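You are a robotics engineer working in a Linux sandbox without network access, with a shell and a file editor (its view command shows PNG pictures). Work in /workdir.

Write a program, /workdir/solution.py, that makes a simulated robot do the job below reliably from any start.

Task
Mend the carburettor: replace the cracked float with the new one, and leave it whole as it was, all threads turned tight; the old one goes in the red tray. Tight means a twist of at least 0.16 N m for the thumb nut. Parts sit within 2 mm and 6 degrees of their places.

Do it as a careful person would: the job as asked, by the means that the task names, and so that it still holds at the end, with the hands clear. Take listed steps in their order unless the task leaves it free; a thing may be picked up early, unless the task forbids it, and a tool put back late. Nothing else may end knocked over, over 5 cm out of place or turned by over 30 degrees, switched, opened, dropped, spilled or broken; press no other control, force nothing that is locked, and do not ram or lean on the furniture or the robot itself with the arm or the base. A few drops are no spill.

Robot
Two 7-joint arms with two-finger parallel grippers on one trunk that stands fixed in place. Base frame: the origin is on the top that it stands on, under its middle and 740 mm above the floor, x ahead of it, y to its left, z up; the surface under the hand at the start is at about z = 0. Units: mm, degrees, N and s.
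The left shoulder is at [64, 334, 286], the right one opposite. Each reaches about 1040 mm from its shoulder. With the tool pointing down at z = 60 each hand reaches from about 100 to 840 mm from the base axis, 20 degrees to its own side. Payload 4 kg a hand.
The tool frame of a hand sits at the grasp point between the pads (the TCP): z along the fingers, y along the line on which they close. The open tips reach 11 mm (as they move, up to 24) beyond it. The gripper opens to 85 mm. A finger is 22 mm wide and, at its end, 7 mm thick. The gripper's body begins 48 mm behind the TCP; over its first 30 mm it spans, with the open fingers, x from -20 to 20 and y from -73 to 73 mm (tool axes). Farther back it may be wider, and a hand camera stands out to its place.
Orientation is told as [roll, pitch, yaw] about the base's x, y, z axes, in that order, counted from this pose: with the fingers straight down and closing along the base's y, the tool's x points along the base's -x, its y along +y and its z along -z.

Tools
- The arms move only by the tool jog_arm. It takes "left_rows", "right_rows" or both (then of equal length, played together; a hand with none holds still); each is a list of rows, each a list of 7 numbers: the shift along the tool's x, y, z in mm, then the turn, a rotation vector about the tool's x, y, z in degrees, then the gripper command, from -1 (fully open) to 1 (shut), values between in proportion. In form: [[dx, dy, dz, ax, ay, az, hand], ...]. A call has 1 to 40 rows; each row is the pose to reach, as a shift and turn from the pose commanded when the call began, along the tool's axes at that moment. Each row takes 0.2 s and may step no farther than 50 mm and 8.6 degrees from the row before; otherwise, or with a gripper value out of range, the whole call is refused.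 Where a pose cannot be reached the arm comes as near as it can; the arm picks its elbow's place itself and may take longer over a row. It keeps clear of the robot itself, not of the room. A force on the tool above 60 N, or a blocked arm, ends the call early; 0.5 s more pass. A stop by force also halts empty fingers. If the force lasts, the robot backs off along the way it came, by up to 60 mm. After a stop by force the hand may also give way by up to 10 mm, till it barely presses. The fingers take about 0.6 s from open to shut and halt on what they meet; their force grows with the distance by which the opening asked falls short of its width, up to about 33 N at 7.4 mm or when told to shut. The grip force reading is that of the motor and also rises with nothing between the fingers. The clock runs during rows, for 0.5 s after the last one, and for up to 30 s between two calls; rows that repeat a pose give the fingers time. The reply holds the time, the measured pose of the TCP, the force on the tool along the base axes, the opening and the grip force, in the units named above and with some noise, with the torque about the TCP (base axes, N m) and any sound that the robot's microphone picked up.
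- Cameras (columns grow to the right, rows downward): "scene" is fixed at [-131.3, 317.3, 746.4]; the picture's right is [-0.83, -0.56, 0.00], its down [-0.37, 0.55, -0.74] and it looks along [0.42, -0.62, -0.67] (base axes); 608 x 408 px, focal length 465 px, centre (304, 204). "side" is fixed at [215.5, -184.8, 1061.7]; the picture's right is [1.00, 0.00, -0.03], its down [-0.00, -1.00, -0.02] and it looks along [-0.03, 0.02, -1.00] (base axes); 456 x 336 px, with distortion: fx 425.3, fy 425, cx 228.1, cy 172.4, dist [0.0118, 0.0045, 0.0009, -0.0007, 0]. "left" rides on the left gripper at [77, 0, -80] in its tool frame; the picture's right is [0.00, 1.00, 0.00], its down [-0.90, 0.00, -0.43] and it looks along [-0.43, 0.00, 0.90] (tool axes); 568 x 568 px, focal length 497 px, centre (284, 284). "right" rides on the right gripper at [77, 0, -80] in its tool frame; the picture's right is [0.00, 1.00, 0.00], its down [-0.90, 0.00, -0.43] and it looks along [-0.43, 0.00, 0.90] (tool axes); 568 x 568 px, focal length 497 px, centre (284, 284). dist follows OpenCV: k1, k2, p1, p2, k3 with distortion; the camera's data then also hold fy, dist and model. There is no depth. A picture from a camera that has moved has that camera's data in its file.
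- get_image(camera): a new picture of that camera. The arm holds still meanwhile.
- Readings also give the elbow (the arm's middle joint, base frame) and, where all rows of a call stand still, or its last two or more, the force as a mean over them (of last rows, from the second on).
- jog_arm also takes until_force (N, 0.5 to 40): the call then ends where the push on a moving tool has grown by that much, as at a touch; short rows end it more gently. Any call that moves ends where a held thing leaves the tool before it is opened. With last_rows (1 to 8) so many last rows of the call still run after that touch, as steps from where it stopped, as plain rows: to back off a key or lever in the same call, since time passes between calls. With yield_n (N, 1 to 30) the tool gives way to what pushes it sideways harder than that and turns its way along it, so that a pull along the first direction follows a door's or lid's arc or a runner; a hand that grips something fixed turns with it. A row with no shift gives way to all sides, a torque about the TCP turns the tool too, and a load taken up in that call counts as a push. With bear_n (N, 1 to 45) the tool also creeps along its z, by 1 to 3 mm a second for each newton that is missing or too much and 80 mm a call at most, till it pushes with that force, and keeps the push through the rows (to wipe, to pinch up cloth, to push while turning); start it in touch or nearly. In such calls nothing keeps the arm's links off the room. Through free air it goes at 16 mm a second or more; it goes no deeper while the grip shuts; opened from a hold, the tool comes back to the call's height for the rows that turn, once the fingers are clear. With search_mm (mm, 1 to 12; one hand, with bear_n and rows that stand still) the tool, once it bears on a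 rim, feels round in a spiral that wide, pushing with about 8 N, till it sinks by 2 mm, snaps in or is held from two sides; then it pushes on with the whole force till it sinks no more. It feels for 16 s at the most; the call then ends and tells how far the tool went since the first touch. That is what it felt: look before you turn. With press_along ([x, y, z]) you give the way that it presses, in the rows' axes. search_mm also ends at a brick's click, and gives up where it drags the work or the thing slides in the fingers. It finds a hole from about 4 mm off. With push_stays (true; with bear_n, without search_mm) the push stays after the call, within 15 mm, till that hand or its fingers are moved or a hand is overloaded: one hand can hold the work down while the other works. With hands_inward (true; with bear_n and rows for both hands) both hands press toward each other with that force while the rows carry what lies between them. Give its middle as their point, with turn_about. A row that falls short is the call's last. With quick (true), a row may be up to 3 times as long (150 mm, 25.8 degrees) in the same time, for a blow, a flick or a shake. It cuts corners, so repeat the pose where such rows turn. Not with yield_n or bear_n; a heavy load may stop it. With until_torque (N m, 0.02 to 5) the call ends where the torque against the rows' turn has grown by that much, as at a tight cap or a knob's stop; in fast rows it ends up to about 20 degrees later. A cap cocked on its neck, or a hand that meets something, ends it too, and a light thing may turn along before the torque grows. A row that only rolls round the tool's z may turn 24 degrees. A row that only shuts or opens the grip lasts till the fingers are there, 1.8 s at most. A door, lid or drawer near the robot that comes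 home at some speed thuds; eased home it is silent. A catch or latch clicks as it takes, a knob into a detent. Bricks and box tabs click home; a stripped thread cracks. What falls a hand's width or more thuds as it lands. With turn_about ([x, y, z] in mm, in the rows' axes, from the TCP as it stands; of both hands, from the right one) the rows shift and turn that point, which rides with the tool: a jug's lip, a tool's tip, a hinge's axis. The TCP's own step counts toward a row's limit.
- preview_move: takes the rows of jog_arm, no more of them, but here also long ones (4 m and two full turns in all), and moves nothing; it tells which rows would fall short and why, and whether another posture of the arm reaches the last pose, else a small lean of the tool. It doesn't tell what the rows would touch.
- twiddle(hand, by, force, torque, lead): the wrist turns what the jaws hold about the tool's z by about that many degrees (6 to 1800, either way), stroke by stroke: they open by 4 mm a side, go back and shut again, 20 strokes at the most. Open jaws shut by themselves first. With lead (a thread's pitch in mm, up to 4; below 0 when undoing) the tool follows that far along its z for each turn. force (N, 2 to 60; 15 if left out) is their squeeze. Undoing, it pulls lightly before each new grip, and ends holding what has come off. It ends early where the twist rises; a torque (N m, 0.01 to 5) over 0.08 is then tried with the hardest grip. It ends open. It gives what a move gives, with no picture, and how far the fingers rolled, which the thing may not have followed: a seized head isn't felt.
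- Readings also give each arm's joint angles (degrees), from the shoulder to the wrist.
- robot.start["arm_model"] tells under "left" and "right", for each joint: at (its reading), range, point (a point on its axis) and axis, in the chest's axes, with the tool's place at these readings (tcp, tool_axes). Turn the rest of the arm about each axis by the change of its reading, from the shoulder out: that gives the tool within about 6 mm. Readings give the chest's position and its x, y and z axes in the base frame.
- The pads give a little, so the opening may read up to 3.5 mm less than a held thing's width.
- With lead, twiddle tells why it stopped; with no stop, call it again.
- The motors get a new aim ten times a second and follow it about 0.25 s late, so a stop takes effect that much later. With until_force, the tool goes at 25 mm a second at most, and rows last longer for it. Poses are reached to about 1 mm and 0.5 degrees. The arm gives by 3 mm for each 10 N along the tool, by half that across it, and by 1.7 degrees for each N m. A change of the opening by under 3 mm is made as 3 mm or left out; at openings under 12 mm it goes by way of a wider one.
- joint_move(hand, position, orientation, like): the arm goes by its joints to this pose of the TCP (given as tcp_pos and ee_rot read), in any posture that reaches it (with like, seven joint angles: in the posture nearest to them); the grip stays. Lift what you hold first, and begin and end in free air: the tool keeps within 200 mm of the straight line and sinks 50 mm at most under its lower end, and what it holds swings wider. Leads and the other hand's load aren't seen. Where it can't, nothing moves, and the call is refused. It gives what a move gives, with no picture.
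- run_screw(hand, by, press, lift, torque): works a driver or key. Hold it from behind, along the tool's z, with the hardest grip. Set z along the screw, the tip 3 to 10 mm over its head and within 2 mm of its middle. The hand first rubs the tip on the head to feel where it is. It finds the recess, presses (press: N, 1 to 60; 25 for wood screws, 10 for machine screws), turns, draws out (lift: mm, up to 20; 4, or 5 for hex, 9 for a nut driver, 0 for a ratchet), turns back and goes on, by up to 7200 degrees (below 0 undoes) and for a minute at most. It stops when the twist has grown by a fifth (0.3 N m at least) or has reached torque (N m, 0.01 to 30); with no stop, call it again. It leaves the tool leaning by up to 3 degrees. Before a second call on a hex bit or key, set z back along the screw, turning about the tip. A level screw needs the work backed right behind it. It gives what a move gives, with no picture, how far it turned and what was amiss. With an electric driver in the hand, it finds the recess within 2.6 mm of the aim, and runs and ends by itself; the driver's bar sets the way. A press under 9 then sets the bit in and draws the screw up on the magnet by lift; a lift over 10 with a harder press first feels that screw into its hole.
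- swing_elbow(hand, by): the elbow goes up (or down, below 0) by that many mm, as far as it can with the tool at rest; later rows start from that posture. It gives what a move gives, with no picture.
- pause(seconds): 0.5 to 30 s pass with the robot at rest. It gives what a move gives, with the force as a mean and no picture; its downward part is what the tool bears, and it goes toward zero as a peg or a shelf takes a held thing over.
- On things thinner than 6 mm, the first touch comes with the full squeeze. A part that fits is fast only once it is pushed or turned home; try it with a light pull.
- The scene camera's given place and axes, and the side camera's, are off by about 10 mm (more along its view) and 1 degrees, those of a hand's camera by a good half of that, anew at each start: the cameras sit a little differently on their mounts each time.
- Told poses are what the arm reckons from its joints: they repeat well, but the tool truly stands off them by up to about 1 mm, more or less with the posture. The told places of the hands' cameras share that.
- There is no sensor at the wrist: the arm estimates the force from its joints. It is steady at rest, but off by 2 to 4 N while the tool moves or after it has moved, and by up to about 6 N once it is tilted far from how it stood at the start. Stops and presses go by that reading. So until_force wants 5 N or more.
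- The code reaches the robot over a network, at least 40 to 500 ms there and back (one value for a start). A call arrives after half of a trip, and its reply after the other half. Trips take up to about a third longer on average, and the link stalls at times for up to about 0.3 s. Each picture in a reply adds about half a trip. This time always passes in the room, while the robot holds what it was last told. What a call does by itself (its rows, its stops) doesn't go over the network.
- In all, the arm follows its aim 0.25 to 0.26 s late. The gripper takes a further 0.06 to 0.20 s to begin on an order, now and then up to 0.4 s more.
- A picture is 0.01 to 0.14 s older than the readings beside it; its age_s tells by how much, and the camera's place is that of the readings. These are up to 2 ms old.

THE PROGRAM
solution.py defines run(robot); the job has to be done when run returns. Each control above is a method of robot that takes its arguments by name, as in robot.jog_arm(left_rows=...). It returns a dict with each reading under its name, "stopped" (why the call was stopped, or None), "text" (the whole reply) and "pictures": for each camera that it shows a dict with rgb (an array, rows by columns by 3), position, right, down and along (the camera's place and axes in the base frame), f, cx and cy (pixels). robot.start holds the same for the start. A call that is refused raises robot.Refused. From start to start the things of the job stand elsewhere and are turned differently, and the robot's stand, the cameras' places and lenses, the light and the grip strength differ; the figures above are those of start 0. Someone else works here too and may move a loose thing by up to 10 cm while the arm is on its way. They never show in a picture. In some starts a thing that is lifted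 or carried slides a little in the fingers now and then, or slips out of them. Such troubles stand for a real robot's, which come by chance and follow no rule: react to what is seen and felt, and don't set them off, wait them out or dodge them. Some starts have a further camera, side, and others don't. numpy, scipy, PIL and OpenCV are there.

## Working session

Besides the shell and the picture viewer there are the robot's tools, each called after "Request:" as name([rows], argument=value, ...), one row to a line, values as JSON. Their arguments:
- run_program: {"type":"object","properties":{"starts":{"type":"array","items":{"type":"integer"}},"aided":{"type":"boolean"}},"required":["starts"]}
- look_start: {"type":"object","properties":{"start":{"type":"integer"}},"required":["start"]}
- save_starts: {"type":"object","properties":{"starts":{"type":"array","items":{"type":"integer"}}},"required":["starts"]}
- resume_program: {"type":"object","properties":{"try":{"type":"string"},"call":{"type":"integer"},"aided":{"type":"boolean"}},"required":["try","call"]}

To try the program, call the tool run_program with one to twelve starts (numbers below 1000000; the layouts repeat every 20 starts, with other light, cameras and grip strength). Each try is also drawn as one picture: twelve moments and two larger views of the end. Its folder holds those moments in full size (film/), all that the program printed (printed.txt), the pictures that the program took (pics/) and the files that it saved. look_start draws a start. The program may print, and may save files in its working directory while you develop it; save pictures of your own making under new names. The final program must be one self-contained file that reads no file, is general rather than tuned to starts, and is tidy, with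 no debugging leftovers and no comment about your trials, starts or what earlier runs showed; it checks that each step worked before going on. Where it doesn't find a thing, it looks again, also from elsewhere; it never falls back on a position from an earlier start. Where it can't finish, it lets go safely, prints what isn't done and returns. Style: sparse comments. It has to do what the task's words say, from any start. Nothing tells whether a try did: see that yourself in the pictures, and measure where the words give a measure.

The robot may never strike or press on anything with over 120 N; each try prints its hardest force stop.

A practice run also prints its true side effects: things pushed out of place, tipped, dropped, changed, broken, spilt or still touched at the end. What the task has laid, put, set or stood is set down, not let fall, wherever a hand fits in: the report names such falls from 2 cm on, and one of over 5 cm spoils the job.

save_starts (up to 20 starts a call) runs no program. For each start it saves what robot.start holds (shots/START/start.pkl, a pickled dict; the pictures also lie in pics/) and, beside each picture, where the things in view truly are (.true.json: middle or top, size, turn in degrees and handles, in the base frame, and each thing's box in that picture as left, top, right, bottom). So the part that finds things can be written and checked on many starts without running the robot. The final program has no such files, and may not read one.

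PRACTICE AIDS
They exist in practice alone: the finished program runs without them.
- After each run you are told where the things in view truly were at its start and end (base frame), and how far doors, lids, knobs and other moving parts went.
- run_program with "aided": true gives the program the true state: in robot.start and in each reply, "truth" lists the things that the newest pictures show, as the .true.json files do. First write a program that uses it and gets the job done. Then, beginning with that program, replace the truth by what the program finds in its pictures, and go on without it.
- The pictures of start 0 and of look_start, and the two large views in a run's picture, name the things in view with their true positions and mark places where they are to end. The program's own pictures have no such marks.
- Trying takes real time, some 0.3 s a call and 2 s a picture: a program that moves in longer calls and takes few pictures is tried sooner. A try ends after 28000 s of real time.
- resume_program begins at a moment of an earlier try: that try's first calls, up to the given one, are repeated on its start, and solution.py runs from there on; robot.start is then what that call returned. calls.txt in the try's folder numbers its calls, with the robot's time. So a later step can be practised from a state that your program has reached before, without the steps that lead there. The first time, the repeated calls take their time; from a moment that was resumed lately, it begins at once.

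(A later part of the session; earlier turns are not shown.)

Request:
run_program(starts=[0,1,2,3,4,5,6,7,9,10,11,13], aided=true)

```text
start 0: the program ran to its end; ended at 927 s after 641 calls; force stops 0; side effects: none; picture: runs/015_start0/film.png
truly, at the start (base frame, mm): new float middle [249.0, 70.0, 9.0], turned 170.0 degrees; float chamber cover middle [320.0, -150.0, 104.0], turned -90.0 degrees; thumb nut middle [320.0, -112.0, 127.0], turned -90.0 degrees; thumb nut middle [320.0, -188.0, 127.0], turned -90.0 degrees; red tray top [216.0, -403.0, 4.0], turned -123.0 degrees; leaflet middle [526.0, -123.0, 133.0], turned -92.0 degrees; red tray middle [216.0, -403.0, 14.0], turned -123.0 degrees
truly, at the end (base frame, mm): new float middle [320.0, -150.0, 93.0], turned -159.0 degrees; float chamber cover middle [321.0, -150.0, 104.0], turned -90.0 degrees; thumb nut middle [320.0, -112.0, 127.0], turned 58.0 degrees; thumb nut middle [320.0, -188.0, 127.0], turned 85.0 degrees; cracked float middle [217.0, -404.0, 13.0], turned 155.0 degrees; red tray top [216.0, -403.0, 4.0], turned -123.0 degrees; leaflet middle [526.0, -123.0, 133.0], turned -92.0 degrees; red tray middle [216.0, -403.0, 14.0], turned -123.0 degrees
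 273  417.0     . in_hand new float -> None free [ 0.2 -0.9 -3.8] pitch 0.5 s0.92 flat [-2.5 -1.6  0. ] s0.34 off [-0.2  0.   7.8] true [319.0, -150.0, 144.0] yaw -163.0 tilt 0
 280  427.7   < fit new float -> False 
 363  523.1     . in_hand cover -> None free [ 0.7 -0.7  3.4] pitch 0.4 s0.67 flat [ 2.   1.9 -0. ] s0.30 off [-0.2 -0.   2.1] true [319.0, -150.0, 163.0] yaw -94.0 tilt 0
 371  534.2   < fit cover -> False 
 382  546.0     ! jog_arm stopped in row 4 (right hand): the held thing left the tool; the commanded pose is now the measured one
 382  546.0   x fit cover Slipped()
The float is replaced and both nuts are tight.
calls 641 t 926.8 cpu 11

start 1: the program ran to its end; ended at 976 s after 608 calls; force stops 0; side effects: none; picture: runs/015_start1/film.png
truly, at the start (base frame, mm): new float middle [221.0, 7.0, 9.0], turned -51.0 degrees; float chamber cover middle [320.0, -150.0, 104.0], turned -90.0 degrees; thumb nut middle [320.0, -112.0, 127.0], turned -90.0 degrees; thumb nut middle [320.0, -188.0, 127.0], turned -90.0 degrees; red tray top [402.0, -443.0, 4.0], turned -82.0 degrees; red tray middle [402.0, -443.0, 14.0], turned -82.0 degrees; leaflet middle [650.0, -196.0, 133.0], turned -74.0 degrees
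truly, at the end (base frame, mm): new float middle [320.0, -150.0, 93.0], turned -55.0 degrees; float chamber cover middle [320.0, -150.0, 104.0], turned -90.0 degrees; thumb nut middle [320.0, -112.0, 127.0], turned 52.0 degrees; thumb nut middle [320.0, -188.0, 127.0], turned 38.0 degrees; cracked float middle [401.0, -443.0, 13.0], turned 170.0 degrees; red tray top [402.0, -443.0, 4.0], turned -82.0 degrees; leaflet middle [650.0, -196.0, 133.0], turned -74.0 degrees; red tray middle [402.0, -443.0, 14.0], turned -82.0 degrees
 275  461.8     . in_hand new float -> None free [ 1.1  0.  -3.8] pitch -0.1 s0.96 flat [-1.1  0.5 -0. ] s0.46 off [0.1 0.  7.5] true [320.0, -149.0, 143.0] yaw -70.0 tilt 0
 283  475.5   < fit new float -> False 
 306  506.9     . measure baffle ring view 14 -> False top [215.2 -60.7   9. ] yaw 60.4 s0.15 true [122.0, -91.0, 5.0] yaw -116.0 tilt 0
 329  540.6   < fit baffle ring -> False 
The float is replaced and both nuts are tight.
calls 608 t 976.0 cpu 10

start 2: the program ran to its end; ended at 1035 s after 580 calls; force stops 0; side effects: none; picture: runs/015_start2/film.png
truly, at the start (base frame, mm): new float middle [321.0, 87.0, 9.0], turned -22.0 degrees; float chamber cover middle [320.0, -100.0, 104.0], turned -90.0 degrees; thumb nut middle [320.0, -62.0, 127.0], turned -90.0 degrees; thumb nut middle [320.0, -138.0, 127.0], turned -90.0 degrees; red tray top [298.0, -289.0, 4.0], turned -124.0 degrees; leaflet middle [590.0, -203.0, 133.0], turned -84.0 degrees; red tray middle [298.0, -289.0, 14.0], turned -124.0 degrees
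truly, at the end (base frame, mm): new float middle [320.0, -99.0, 93.0], turned -39.0 degrees; float chamber cover middle [320.0, -99.0, 104.0], turned -90.0 degrees; thumb nut middle [320.0, -62.0, 127.0], turned 46.0 degrees; thumb nut middle [320.0, -138.0, 127.0], turned 50.0 degrees; cracked float middle [298.0, -290.0, 13.0], turned -170.0 degrees; red tray top [298.0, -289.0, 4.0], turned -124.0 degrees; red tray middle [298.0, -289.0, 14.0], turned -124.0 degrees; leaflet middle [590.0, -203.0, 133.0], turned -84.0 degrees
The float is replaced and both nuts are tight.
calls 580 t 1035.2 cpu 10

start 3: the program ran to its end; ended at 1042 s after 582 calls; force stops 0; side effects: none; picture: runs/015_start3/film.png
truly, at the start (base frame, mm): new float middle [126.0, 51.0, 9.0], turned 130.0 degrees; float chamber cover middle [270.0, -100.0, 104.0], turned -90.0 degrees; thumb nut middle [270.0, -62.0, 127.0], turned -90.0 degrees; thumb nut middle [270.0, -138.0, 127.0], turned -90.0 degrees; red tray top [214.0, -349.0, 4.0], turned -113.0 degrees; leaflet middle [511.0, -204.0, 133.0], turned -90.0 degrees; red tray middle [214.0, -349.0, 14.0], turned -113.0 degrees
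truly, at the end (base frame, mm): new float middle [270.0, -99.0, 93.0], turned -116.0 degrees; float chamber cover middle [270.0, -100.0, 104.0], turned -90.0 degrees; thumb nut middle [270.0, -62.0, 127.0], turned 46.0 degrees; thumb nut middle [270.0, -138.0, 127.0], turned 57.0 degrees; cracked float middle [215.0, -349.0, 13.0], turned 174.0 degrees; red tray top [214.0, -349.0, 4.0], turned -113.0 degrees; leaflet middle [511.0, -204.0, 133.0], turned -90.0 degrees; red tray middle [214.0, -349.0, 14.0], turned -113.0 degrees
  88  169.7     ! jog_arm the right forearm leant on something, up to 9 N
The float is replaced and both nuts are tight.
calls 582 t 1041.5 cpu 10

start 4: the program ran to its end; ended at 910 s after 603 calls; force stops 0; side effects: none; picture: runs/015_start4/film.png
truly, at the start (base frame, mm): new float middle [469.0, -89.0, 9.0], turned 24.0 degrees; float chamber cover middle [550.0, 20.0, 104.0], turned 0.0 degrees; thumb nut middle [512.0, 20.0, 127.0], turned 0.0 degrees; thumb nut middle [588.0, 20.0, 127.0], turned 0.0 degrees; red tray top [725.0, -98.0, 4.0], turned 6.0 degrees; leaflet middle [495.0, 299.0, 133.0], turned -9.0 degrees; red tray middle [725.0, -98.0, 14.0], turned 6.0 degrees
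truly, at the end (base frame, mm): new float middle [550.0, 19.0, 93.0], turned 38.0 degrees; float chamber cover middle [551.0, 20.0, 104.0], turned 0.0 degrees; thumb nut middle [512.0, 20.0, 127.0], turned 76.0 degrees; thumb nut middle [588.0, 20.0, 127.0], turned 33.0 degrees; cracked float middle [725.0, -100.0, 13.0], turned 19.0 degrees; red tray top [725.0, -98.0, 4.0], turned 6.0 degrees; leaflet middle [495.0, 299.0, 133.0], turned -9.0 degrees; red tray middle [725.0, -98.0, 14.0], turned 6.0 degrees
The float is replaced and both nuts are tight.
calls 603 t 909.8 cpu 10

start 5: the program ran to its end; ended at 657 s after 382 calls; force stops 0; side effects: none; picture: runs/015_start5/film.png
truly, at the start (base frame, mm): new float middle [406.0, -89.0, 9.0], turned 109.0 degrees; float chamber cover middle [320.0, -200.0, 104.0], turned -90.0 degrees; thumb nut middle [320.0, -162.0, 127.0], turned -90.0 degrees; thumb nut middle [320.0, -238.0, 127.0], turned -90.0 degrees; red tray top [230.0, -383.0, 4.0], turned -107.0 degrees; leaflet middle [584.0, -317.0, 133.0], turned -96.0 degrees; red tray middle [230.0, -383.0, 14.0], turned -107.0 degrees
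truly, at the end (base frame, mm): new float middle [320.0, -199.0, 93.0], turned -125.0 degrees; baffle ring middle [320.0, -200.0, 110.0], turned -83.0 degrees; float chamber cover middle [364.0, -46.0, 20.0], turned -137.0 degrees; thumb nut middle [274.0, -75.0, 7.0], turned -25.0 degrees; thumb nut middle [410.0, -300.0, 7.0], turned -59.0 degrees; cracked float middle [229.0, -377.0, 13.0], turned 164.0 degrees; red tray top [230.0, -383.0, 4.0], turned -107.0 degrees; leaflet middle [584.0, -317.0, 133.0], turned -96.0 degrees
 199  373.6     . measure cover view 4 -> False top [ 319.6 -198.7  120. ] yaw 90.0 s0.41 true [320.0, -200.0, 104.0] yaw -90.0 tilt 0
 207  383.9     . measure cover view 4 -> False top [ 319.2 -198.7  120. ] yaw 89.8 s0.39 true [320.0, -200.0, 104.0] yaw -90.0 tilt 0
 215  394.2     . measure cover view 4 -> False top [ 319.3 -198.7  120. ] yaw 89.8 s0.41 true [320.0, -200.0, 104.0] yaw -90.0 tilt 0
 340  600.9     . measure cover view 4 -> False top [363.5 -44.4  36. ] yaw 42.7 s0.39 true [364.0, -46.0, 20.0] yaw -137.0 tilt 0
 348  611.3     . measure cover view 4 -> False top [363.7 -44.2  36. ] yaw 42.8 s0.39 true [364.0, -46.0, 20.0] yaw -137.0 tilt 0
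 356  621.7     . measure cover view 4 -> False top [363.6 -44.3  36. ] yaw 43.0 s0.39 true [364.0, -46.0, 20.0] yaw -137.0 tilt 0
 364  632.0     . measure cover view 4 -> False top [363.9 -44.1  36. ] yaw 43.1 s0.42 true [364.0, -46.0, 20.0] yaw -137.0 tilt 0
 372  642.4     . measure cover view 4 -> False top [363.9 -44.5  36. ] yaw 43.1 s0.39 true [364.0, -46.0, 20.0] yaw -137.0 tilt 0
 380  652.8     . measure cover view 4 -> False top [363.9 -44.3  36. ] yaw 42.9 s0.41 true [364.0, -46.0, 20.0] yaw -137.0 tilt 0
 381  654.5   x take cover Trouble('the fingers do not get round the cover')
Stopped: the fingers do not get round the cover. Not done: fit the cover; fit the first nut; fit the second nut; tighten the first nut; tighten the second nut
calls 382 t 656.9 cpu 9

start 6: the program ran to its end; ended at 1089 s after 629 calls; force stops 0; side effects: none; picture: runs/015_start6/film.png
truly, at the start (base frame, mm): new float middle [172.0, 201.0, 9.0], turned 154.0 degrees; float chamber cover middle [262.0, -21.0, 104.0], turned -45.0 degrees; thumb nut middle [235.0, 6.0, 127.0], turned -45.0 degrees; thumb nut middle [288.0, -48.0, 127.0], turned -45.0 degrees; red tray top [311.0, -193.0, 4.0], turned -72.0 degrees; leaflet middle [505.0, 194.0, 133.0], turned -26.0 degrees; red tray middle [311.0, -193.0, 14.0], turned -72.0 degrees
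truly, at the end (base frame, mm): new float middle [261.0, -21.0, 93.0], turned -164.0 degrees; float chamber cover middle [261.0, -21.0, 104.0], turned -46.0 degrees; thumb nut middle [235.0, 6.0, 127.0], turned 105.0 degrees; thumb nut middle [289.0, -48.0, 127.0], turned 77.0 degrees; cracked float middle [312.0, -195.0, 13.0], turned -147.0 degrees; red tray top [311.0, -193.0, 4.0], turned -72.0 degrees; red tray middle [311.0, -193.0, 14.0], turned -72.0 degrees; leaflet middle [505.0, 194.0, 133.0], turned -26.0 degrees
 288  517.7     . in_hand new float -> None free [ 0.2 -0.8  4.2] pitch 0.1 s0.93 flat [ 2.2 -1.3 -0. ] s0.47 off [ 0.7 -0.   7.3] true [261.0, -22.0, 135.0] yaw -149.0 tilt 0
 296  532.6   < fit new float -> False 
 485  838.9     . in_hand second nut -> None free [ 1.2 -0.5  3.4] pitch 0.8 s0.94 flat [ 3.1 -0.5 -0. ] s0.59 off [-0.2  0.  12. ] true [287.0, -48.0, 150.0] yaw 98.0 tilt 1
 493  854.4   < fit second nut -> False 
The float is replaced and both nuts are tight.
calls 629 t 1089.0 cpu 10

start 7: the program ran to its end; ended at 452 s after 241 calls; force stops 0; side effects: none; picture: runs/015_start7/film.png
truly, at the start (base frame, mm): new float middle [138.0, 60.0, 9.0], turned 72.0 degrees; float chamber cover middle [270.0, -50.0, 104.0], turned -90.0 degrees; thumb nut middle [270.0, -12.0, 127.0], turned -90.0 degrees; thumb nut middle [270.0, -88.0, 127.0], turned -90.0 degrees; red tray top [211.0, -281.0, 4.0], turned -112.0 degrees; leaflet middle [530.0, -60.0, 133.0], turned -84.0 degrees; red tray middle [211.0, -281.0, 14.0], turned -112.0 degrees
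truly, at the end (base frame, mm): new float middle [138.0, 60.0, 9.0], turned 72.0 degrees; float chamber cover middle [270.0, -50.0, 104.0], turned -90.0 degrees; thumb nut middle [198.0, 57.0, 7.0], turned -27.0 degrees; thumb nut middle [303.0, -181.0, 7.0], turned -61.0 degrees; red tray top [211.0, -281.0, 4.0], turned -112.0 degrees; leaflet middle [530.0, -60.0, 133.0], turned -84.0 degrees; red tray middle [211.0, -281.0, 14.0], turned -112.0 degrees
 199  391.9     . measure cover view 4 -> False top [269.9 -49.7 120. ] yaw 89.8 s0.38 true [270.0, -50.0, 104.0] yaw -90.0 tilt 0
 207  403.1     . measure cover view 4 -> False top [270.3 -49.7 120. ] yaw 89.9 s0.39 true [270.0, -50.0, 104.0] yaw -90.0 tilt 0
 215  414.2     . measure cover view 4 -> False top [270.  -49.8 120. ] yaw 89.9 s0.36 true [270.0, -50.0, 104.0] yaw -90.0 tilt 0
 223  425.4     . measure cover view 4 -> False top [270.  -49.6 120. ] yaw 89.9 s0.42 true [270.0, -50.0, 104.0] yaw -90.0 tilt 0
 231  436.6     . measure cover view 4 -> False top [270.  -49.7 120. ] yaw 89.9 s0.37 true [270.0, -50.0, 104.0] yaw -90.0 tilt 0
 239  447.8     . measure cover view 4 -> False top [270.  -49.7 120. ] yaw 89.9 s0.39 true [270.0, -50.0, 104.0] yaw -90.0 tilt 0
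 240  449.8   x take cover Trouble('the fingers do not get round the cover')
Stopped: the fingers do not get round the cover. Not done: take off the cover; take off the baffle ring; put the cracked float in the tray; fit the new float; fit the baffle ring; fit the cover; fit the first nut; fit the second nut; tighten the first nut; tighten the second nut
calls 241 t 451.7 cpu 5

start 9: the program ran to its end; ended at 442 s after 264 calls; force stops 0; side effects: none; picture: runs/015_start9/film.png
truly, at the start (base frame, mm): new float middle [466.0, -89.0, 9.0], turned 101.0 degrees; float chamber cover middle [450.0, 20.0, 104.0], turned 0.0 degrees; thumb nut middle [412.0, 20.0, 127.0], turned 0.0 degrees; thumb nut middle [488.0, 20.0, 127.0], turned 0.0 degrees; red tray top [753.0, 56.0, 4.0], turned -37.0 degrees; leaflet middle [386.0, 252.0, 133.0], turned 15.0 degrees
truly, at the end (base frame, mm): new float middle [466.0, -89.0, 9.0], turned 101.0 degrees; baffle ring middle [544.0, -91.0, 5.0], turned 26.0 degrees; float chamber cover middle [440.0, -135.0, 20.0], turned 26.0 degrees; thumb nut middle [319.0, 59.0, 7.0], turned 66.0 degrees; thumb nut middle [574.0, -17.0, 7.0], turned 49.0 degrees; cracked float middle [754.0, 56.0, 13.0], turned 28.0 degrees; red tray top [753.0, 56.0, 4.0], turned -37.0 degrees; leaflet middle [386.0, 252.0, 133.0], turned 15.0 degrees; red tray middle [753.0, 56.0, 14.0], turned -37.0 degrees
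 263  440.2   x take new float Trouble('there is no room to grip the new float')
Stopped: there is no room to grip the new float. Not done: fit the new float; fit the baffle ring; fit the cover; fit the first nut; fit the second nut; tighten the first nut; tighten the second nut
calls 264 t 441.9 cpu 6

start 10: the program ran to its end; ended at 856 s after 559 calls; force stops 0; side effects: none; picture: runs/015_start10/film.png
truly, at the start (base frame, mm): new float middle [188.0, -110.0, 9.0], turned 112.0 degrees; float chamber cover middle [320.0, -150.0, 104.0], turned -90.0 degrees; thumb nut middle [320.0, -112.0, 127.0], turned -90.0 degrees; thumb nut middle [320.0, -188.0, 127.0], turned -90.0 degrees; red tray top [291.0, -430.0, 4.0], turned -114.0 degrees; leaflet middle [610.0, -99.0, 133.0], turned -77.0 degrees; red tray middle [291.0, -430.0, 14.0], turned -114.0 degrees
truly, at the end (base frame, mm): new float middle [320.0, -149.0, 93.0], turned 157.0 degrees; float chamber cover middle [320.0, -150.0, 104.0], turned -89.0 degrees; thumb nut middle [320.0, -112.0, 127.0], turned 59.0 degrees; thumb nut middle [502.0, -123.0, 12.0], turned -94.0 degrees; cracked float middle [287.0, -431.0, 13.0], turned 157.0 degrees; red tray top [291.0, -430.0, 4.0], turned -114.0 degrees; leaflet middle [611.0, -98.0, 133.0], turned -77.0 degrees; red tray middle [291.0, -430.0, 14.0], turned -114.0 degrees
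 223  376.6     ! jog_arm heard: thud | stopped in row 9 (right hand): the held thing left the tool; the commanded pose is now the measured one
 223  376.6   x lay_aside baffle ring Slipped()
 294  478.2   < fit new float -> False 
 496  760.1     . start_thread  -> False 
 501  769.1     . in_hand second nut -> None free [ 0.6  0.  -3. ] pitch -0.4 s0.99 flat [-1.4  0.   0. ] s0.61 off [ 0.1 -0.  12.2] true [319.0, -188.0, 142.0] yaw 61.0 tilt 1
 509  784.7   < fit second nut -> False 
 520  797.0     ! jog_arm stopped in row 4 (right hand): the held thing left the tool; the commanded pose is now the measured one
 520  797.0   x fit second nut Slipped()
 536  819.4     . in_hand second nut -> None free [-3.6  0.1  3.6] pitch 0.3 s0.75 flat [-1.3  0.4  0. ] s0.55 off [-0.2 -0.  12.3] true [322.0, -192.0, 155.0] yaw -90.0 tilt 180
 544  834.2   < fit second nut -> False 
 554  848.3     ! jog_arm heard: thud | stopped in row 18 (right hand): the held thing left the tool; the commanded pose is now the measured one
 554  848.3   x fit second nut Slipped()
 558  853.8     . measure second nut view 6 -> False top [251.9 -75.1  14. ] yaw 0.0 s0.27 true [320.0, -112.0, 127.0] yaw 59.0 tilt 0
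 558  853.8   x take second nut Trouble('there is no room to grip the second nut')
Stopped: there is no room to grip the second nut. Not done: fit the second nut; tighten the first nut; tighten the second nut
calls 559 t 855.6 cpu 10

start 11: the program ran to its end; ended at 1024 s after 554 calls; force stops 0; side effects: none; picture: runs/015_start11/film.png
truly, at the start (base frame, mm): new float middle [715.0, 145.0, 9.0], turned 84.0 degrees; float chamber cover middle [550.0, -20.0, 104.0], turned -180.0 degrees; thumb nut middle [588.0, -20.0, 127.0], turned -180.0 degrees; thumb nut middle [512.0, -20.0, 127.0], turned -180.0 degrees; red tray top [300.0, -113.0, 4.0], turned 161.0 degrees; red tray middle [300.0, -113.0, 14.0], turned 161.0 degrees; leaflet middle [647.0, -285.0, 133.0], turned -175.0 degrees
truly, at the end (base frame, mm): new float middle [551.0, -20.0, 93.0], turned 99.0 degrees; float chamber cover middle [550.0, -20.0, 104.0], turned -179.0 degrees; thumb nut middle [588.0, -20.0, 127.0], turned -33.0 degrees; thumb nut middle [512.0, -20.0, 127.0], turned -52.0 degrees; cracked float middle [301.0, -109.0, 13.0], turned 104.0 degrees; red tray top [300.0, -113.0, 4.0], turned 161.0 degrees; leaflet middle [647.0, -285.0, 133.0], turned -175.0 degrees; red tray middle [300.0, -113.0, 14.0], turned 161.0 degrees
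The float is replaced and both nuts are tight.
calls 554 t 1023.8 cpu 10

start 13: the program ran to its end; ended at 429 s after 264 calls; force stops 2, the hardest at 84 N; side effects: none; picture: runs/015_start13/film.png
truly, at the start (base frame, mm): new float middle [601.0, 18.0, 9.0], turned 151.0 degrees; float chamber cover middle [450.0, 20.0, 104.0], turned 0.0 degrees; thumb nut middle [412.0, 20.0, 127.0], turned 0.0 degrees; thumb nut middle [488.0, 20.0, 127.0], turned 0.0 degrees; red tray top [738.0, -78.0, 4.0], turned 16.0 degrees; leaflet middle [395.0, 334.0, 133.0], turned -4.0 degrees
truly, at the end (base frame, mm): new float middle [601.0, 18.0, 9.0], turned 151.0 degrees; baffle ring middle [364.0, -89.0, 5.0], turned -54.0 degrees; float chamber cover middle [574.0, -74.0, 20.0], turned -38.0 degrees; thumb nut middle [559.0, 90.0, 7.0], turned 65.0 degrees; thumb nut middle [390.0, -161.0, 7.0], turned 46.0 degrees; cracked float middle [739.0, -79.0, 13.0], turned -32.0 degrees; red tray top [738.0, -78.0, 4.0], turned 16.0 degrees; leaflet middle [395.0, 334.0, 133.0], turned -4.0 degrees
 260  423.4       ! jog_arm stops so far: 1, the hardest at 84 N | stopped in row 40 (left hand): the force on the tool passed its limit at 84 N (the readings are from after the stop); the commanded pose is now the measured one
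 261  425.0       ! pause stops so far: 1, the hardest at 84 N
 262  426.6       ! jog_arm stops so far: 2, the hardest at 84 N | stopped in row 5 (left hand): the force on the tool passed its limit at 63 N (the readings are from after the stop); the commanded pose is now the measured one
 263  428.2       ! pause stops so far: 2, the hardest at 84 N
 263  428.2   x take new float Trouble('the arm was stopped on its way')
Stopped: the arm was stopped on its way. Not done: fit the new float; fit the baffle ring; fit the cover; fit the first nut; fit the second nut; tighten the first nut; tighten the second nut
 264  429.2   ! jog_arm stops so far: 2, the hardest at 84 N
calls 264 t 429.2 cpu 7
```

```bash
cd /workdir; grep -h "calibrate" runs/015_start*/notes.txt | grep "<" | cut -c60-230; echo; tail -22 runs/015_start13/notes.txt | cut -c1-250; echo; awk '$1>=60 && $1<=112' runs/015_start3/notes.txt | cut -c1-200
```

```text
iew -> True mount [-4.6  1.7 -7.4  0.4 -0.7 -0.3] carb [ 319.1 -149.4    0. ] shift [-11.7  15.1   0. ] leaflet M[ 425.  -114.1    0. ] y179 s1.01 bare 1436 right
iew -> True mount [ 1.7 -0.1 -3.6  0.2  0.3  0.1] carb [ 319.8 -150.5    0. ] shift [ 3.9 -5.2  0. ] leaflet M[ 562.4 -225.1    0. ] y195 s0.84 bare 1874 right
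iew -> True mount [ 2.3  3.8 -7.5  0.1  0.4 -0.7] carb [ 320.3 -150.7    0. ] shift [-3.7 -8.3  0. ] leaflet M[ 516.9 -118.3    0. ] y191 s0.95 bare 1702 right
 -> True mount [-4.4 -2.2 -4.8 -0.2  0.2  0.8] carb [550.1 -19.7   0. ] shift [-7.9  8.1  0. ] leaflet M[ 627.9 -190.9    0. ] y96 s0.91 bare 1763 left
 -> True mount [ -0.1  -1.  -17.1   0.5  -0.2   0.1] carb [450.6  19.7   0. ] shift [ -2.  -16.3   0. ] leaflet M[379.7 242.2   0. ] y266 s0.99 bare 2091 left
 -> True mount [-1.1  1.3  9.1 -0.2  0.2 -0.1] carb [ 320.2 -100.8    0. ] shift [ 14.4 -22.    0. ] leaflet M[ 497.5 -215.5    0. ] y185 s0.79 bare 2024 right
 -> True mount [-0.4 -1.   2.4 -0.1 -0.2 -0.1] carb [269.7 -99.8   0. ] shift [ 14.5 -15.9   0. ] leaflet M[ 417.9 -172.7    0. ] y181 s0.92 bare 956 right
-> True mount [ 3.7 -0.2 -3.7  0.3 -0.2 -0.4] carb [549.3  20.7   0. ] shift [-3.7  2.5  0. ] leaflet M[526.1 198.9   0. ] y259 s0.96 bare 1946 right
iew -> True mount [-1.   1.1 12.3 -0.  -0.5 -0.3] carb [ 319.8 -198.9    0. ] shift [  8.3 -22.7   0. ] leaflet M[ 490.6 -311.2    0. ] y173 s0.92 bare 1310 right
w -> True mount [-0.3  7.  -8.8 -0.  -0.2 -0.1] carb [261.7 -22.1   0. ] shift [ 7.7 -8.5  0. ] leaflet M[467.9 104.8   0. ] y244 s1.00 bare 1277 right
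 -> True mount [-1.2 -2.8  4.7  0.2 -0.3 -0. ] carb [269.6 -49.5   0. ] shift [ 6.5 10.9  0. ] leaflet M[437.8 -81.6   0. ] y188 s0.73 bare 1499 right
-> True mount [ 2.5 -1.8 12.6  0.  -0.5 -0.3] carb [450.5  20.4   0. ] shift [-32.7  10.8   0. ] leaflet M[394.8 162.4   0. ] y285 s1.03 bare 1738 right

 252  405.9     . set_down cracked float P[734.5 -76.   36.5] h-31 l16 4.0 -> True 
 253  407.7     . travel P[734.5 -76.  130. ] h-31 l16 -> None at [734.4 -75.7 130.3] err [-0.1  0.3  0.3] tw 0 w 58.0 F [-0.2  0.8  0. ] g 0.1 E [370.  87. 435.]
 255  408.6     . measure cracked float view 16 -> True top [739.6 -80.   22. ] yaw -31.1 s0.94 true [739.0, -79.0, 13.0] yaw -32.0 tilt 0
 255  408.6     . see_tray view [735.5 -80.2   0. ] 40 -> True M[737.2 -78.7   0. ] y12 s1.61 true [([738.0, -78.0, 14.0], 16.0)]
 255  408.6     . in_tray cracked float -> True 
 255  408.6   < lay_in_tray cracked float -> True 
 255  408.6 < bring cracked float f -> None 
 255  408.6 > bring new float f
 255  408.6   > take new float
 255  408.6     > find new float
 257  413.4       . travel P[ 399.5 -162.   210. ] h-55 l0 -> None at [ 399.3 -161.7  210. ] err [-0.2  0.3  0. ] tw 0 w 58.0 F [0.  0.6 1.3] g 0.0 E [155.  31. 566.]
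 260  423.4       ! jog_arm stops so far: 1, the hardest at 84 N | stopped in row 40 (left hand): the force on the tool passed its limit at 84 N (the readings are from after the stop); the commanded pose is now the measured one
 261  425.0       ! pause stops so far: 1, the hardest at 84 N
 262  426.6       ! jog_arm stops so far: 2, the hardest at 84 N | stopped in row 5 (left hand): the force on the tool passed its limit at 63 N (the readings are from after the stop); the commanded pose is now the measured one
 263  428.2       ! pause stops so far: 2, the hardest at 84 N
 263  428.2       x travel P[ 92. 594. 210.] h83 l0 Trouble('the arm was stopped on its way')
 263  428.2     x find new float Trouble('the arm was stopped on its way')
 263  428.2   x take new float Trouble('the arm was stopped on its way')
 263  428.2 x bring new float f Trouble('the arm was stopped on its way')
 263  428.2 > withdraw 
 264  429.2   ! jog_arm stops so far: 2, the hardest at 84 N
 264  429.2 < withdraw  -> None 

  62  120.3     . gauge first nut -> True top [269.7 -61.8 136.9] yaw 0.0 s0.92 true [270.0, -62.0, 130.0] yaw -123.0 tilt 0
  64  125.5     . shut kind -> True at [269.6 -61.8 150.4] err [-0.1  0.   1. ] tw -105 w 22.8 F [-0.5  0.8  0.7] g 39.1 E [-31.   8. 520.]
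  68  131.1     . gauge first nut -> True top [269.7 -61.8 137.5] yaw 0.0 s0.96 true [270.0, -62.0, 130.0] yaw 87.0 tilt 0
  70  136.2     . shut kind -> True at [269.8 -61.2 150.3] err [0.1 0.6 0.3] tw -105 w 22.8 F [ 0.5 -0.8  0.5] g 38.8 E [-32.   8. 520.]
  74  142.4     . gauge first nut -> True top [269.7 -61.8 137.7] yaw 0.0 s0.78 true [270.0, -62.0, 131.0] yaw -61.0 tilt 0
  76  147.9     . shut kind -> True at [269.8 -61.8 150.6] err [0.1 0.  0.4] tw -105 w 22.8 F [ 0.  -0.3  1.3] g 38.7 E [-30.   7. 522.]
  80  153.5     . gauge first nut -> True top [269.7 -61.8 138.6] yaw 0.0 s0.81 true [270.0, -62.0, 132.0] yaw 147.0 tilt 0
  82  158.9     . shut kind -> True at [270.  -61.7 151.1] err [0.3 0.1 0. ] tw -105 w 22.8 F [ 0.8 -0.6  2.2] g 38.7 E [-31.   6. 523.]
  84  163.5     . feel 158.7 7 -> False at [270.1 -62.2 151.6] err [ 0.4 -0.4  0. ] tw 105 w 22.8 F [ 1.6 -1.3  1.1] g 39.2 E [ 232. -295.  668.]
  87  165.8     . gauge first nut -> True top [269.7 -61.8 139.1] yaw 0.0 s0.92 true [270.0, -62.0, 132.0] yaw -4.0 tilt 0
  88  169.7     ! jog_arm the right forearm leant on something, up to 9 N
  89  171.2     . shut kind -> True at [269.7 -61.5 151.4] err [ 0.   0.3 -0.2] tw -105 w 22.8 F [ 1.5  0.  -0.1] g 38.4 E [-30.   6. 523.]
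  91  175.7     . feel 159.2 7 -> False at [270.6 -62.6 151.6] err [ 0.9 -0.8  0. ] tw 105 w 22.8 F [ 0.9 -4.5  1.2] g 38.6 E [ 231. -297.  669.]
  94  179.1     . gauge first nut -> True top [269.7 -61.8 139.8] yaw 0.0 s0.92 true [270.0, -62.0, 133.0] yaw -152.0 tilt 0
  96  184.3     . shut kind -> True at [269.5 -61.7 152.4] err [-0.2  0.1  0.1] tw -105 w 22.8 F [ 1.5  1.2 -0.1] g 38.7 E [-30.   6. 522.]
  98  188.9     . feel 159.8 7 -> True at [270.  -62.2 160.3] err [ 0.3 -0.4  0.5] tw 105 w 22.4 F [ 0.8  0.8 -1.7] g 39.2 E [ 225. -299.  672.]
  99  190.0     . feel 162.0 18 -> True at [269.5 -61.7 162.2] err [-0.2  0.1  0.2] tw 105 w 22.4 F [ 0.5  0.2 -1.1] g 38.2 E [ 223. -300.  672.]
  99  190.0   < take first nut -> True 
  99  190.0   > lay_aside first nut
 100  195.4     . travel P[215.   15.   71.5] h66 l0 -> None at [215.1  15.6  71.6] err [0.1 0.6 0.1] tw 0 w 22.4 F [ 1.2 -0.3 -0.2] g 38.8 E [ 210. -161.  641.]
 102  200.4     . feel 21.5 6 -> False at [215.3  15.5  26.2] err [0.3 0.5 0. ] tw 0 w 22.4 F [ 1.  -1.   2.1] g 38.2 E [ 220. -125.  616.]
 104  203.1     . set_down first nut P[215.   15.   26.5] h66 l0 0.0 -> True 
 106  204.1     . measure first nut view 14 -> True top [215.1  16.4  14. ] yaw -114.1 s0.93 true [215.0, 16.0, 7.0] yaw -35.0 tilt 0
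 106  204.1   < lay_aside first nut -> True 
 106  204.1 < bring first nut f -> None 
 106  204.1 > bring second nut f
 106  204.1   > take second nut
 107  209.7     . travel P[ 269.4 -137.7  191.5] h148 l0 -> None at [ 269.3 -137.7  191.5] err [-0.1 -0.   0. ] tw 105 w 32.4 F [1.2 0.1 0.8] g 0.1 E [ 127. -335.  701.]
 109  210.7     . measure second nut view 5 -> True top [ 269.8 -137.9  134. ] yaw 0.0 s0.84 true [270.0, -138.0, 127.0] yaw -90.0 tilt 0
 111  215.5     . feel 146.5 10 -> True at [ 269.8 -137.5  145.9] err [-0.   0.4 -0.6] tw 105 w 32.4 F [1.6 2.1 1. ] g 0.1 E [ 174. -323.  691.]
```

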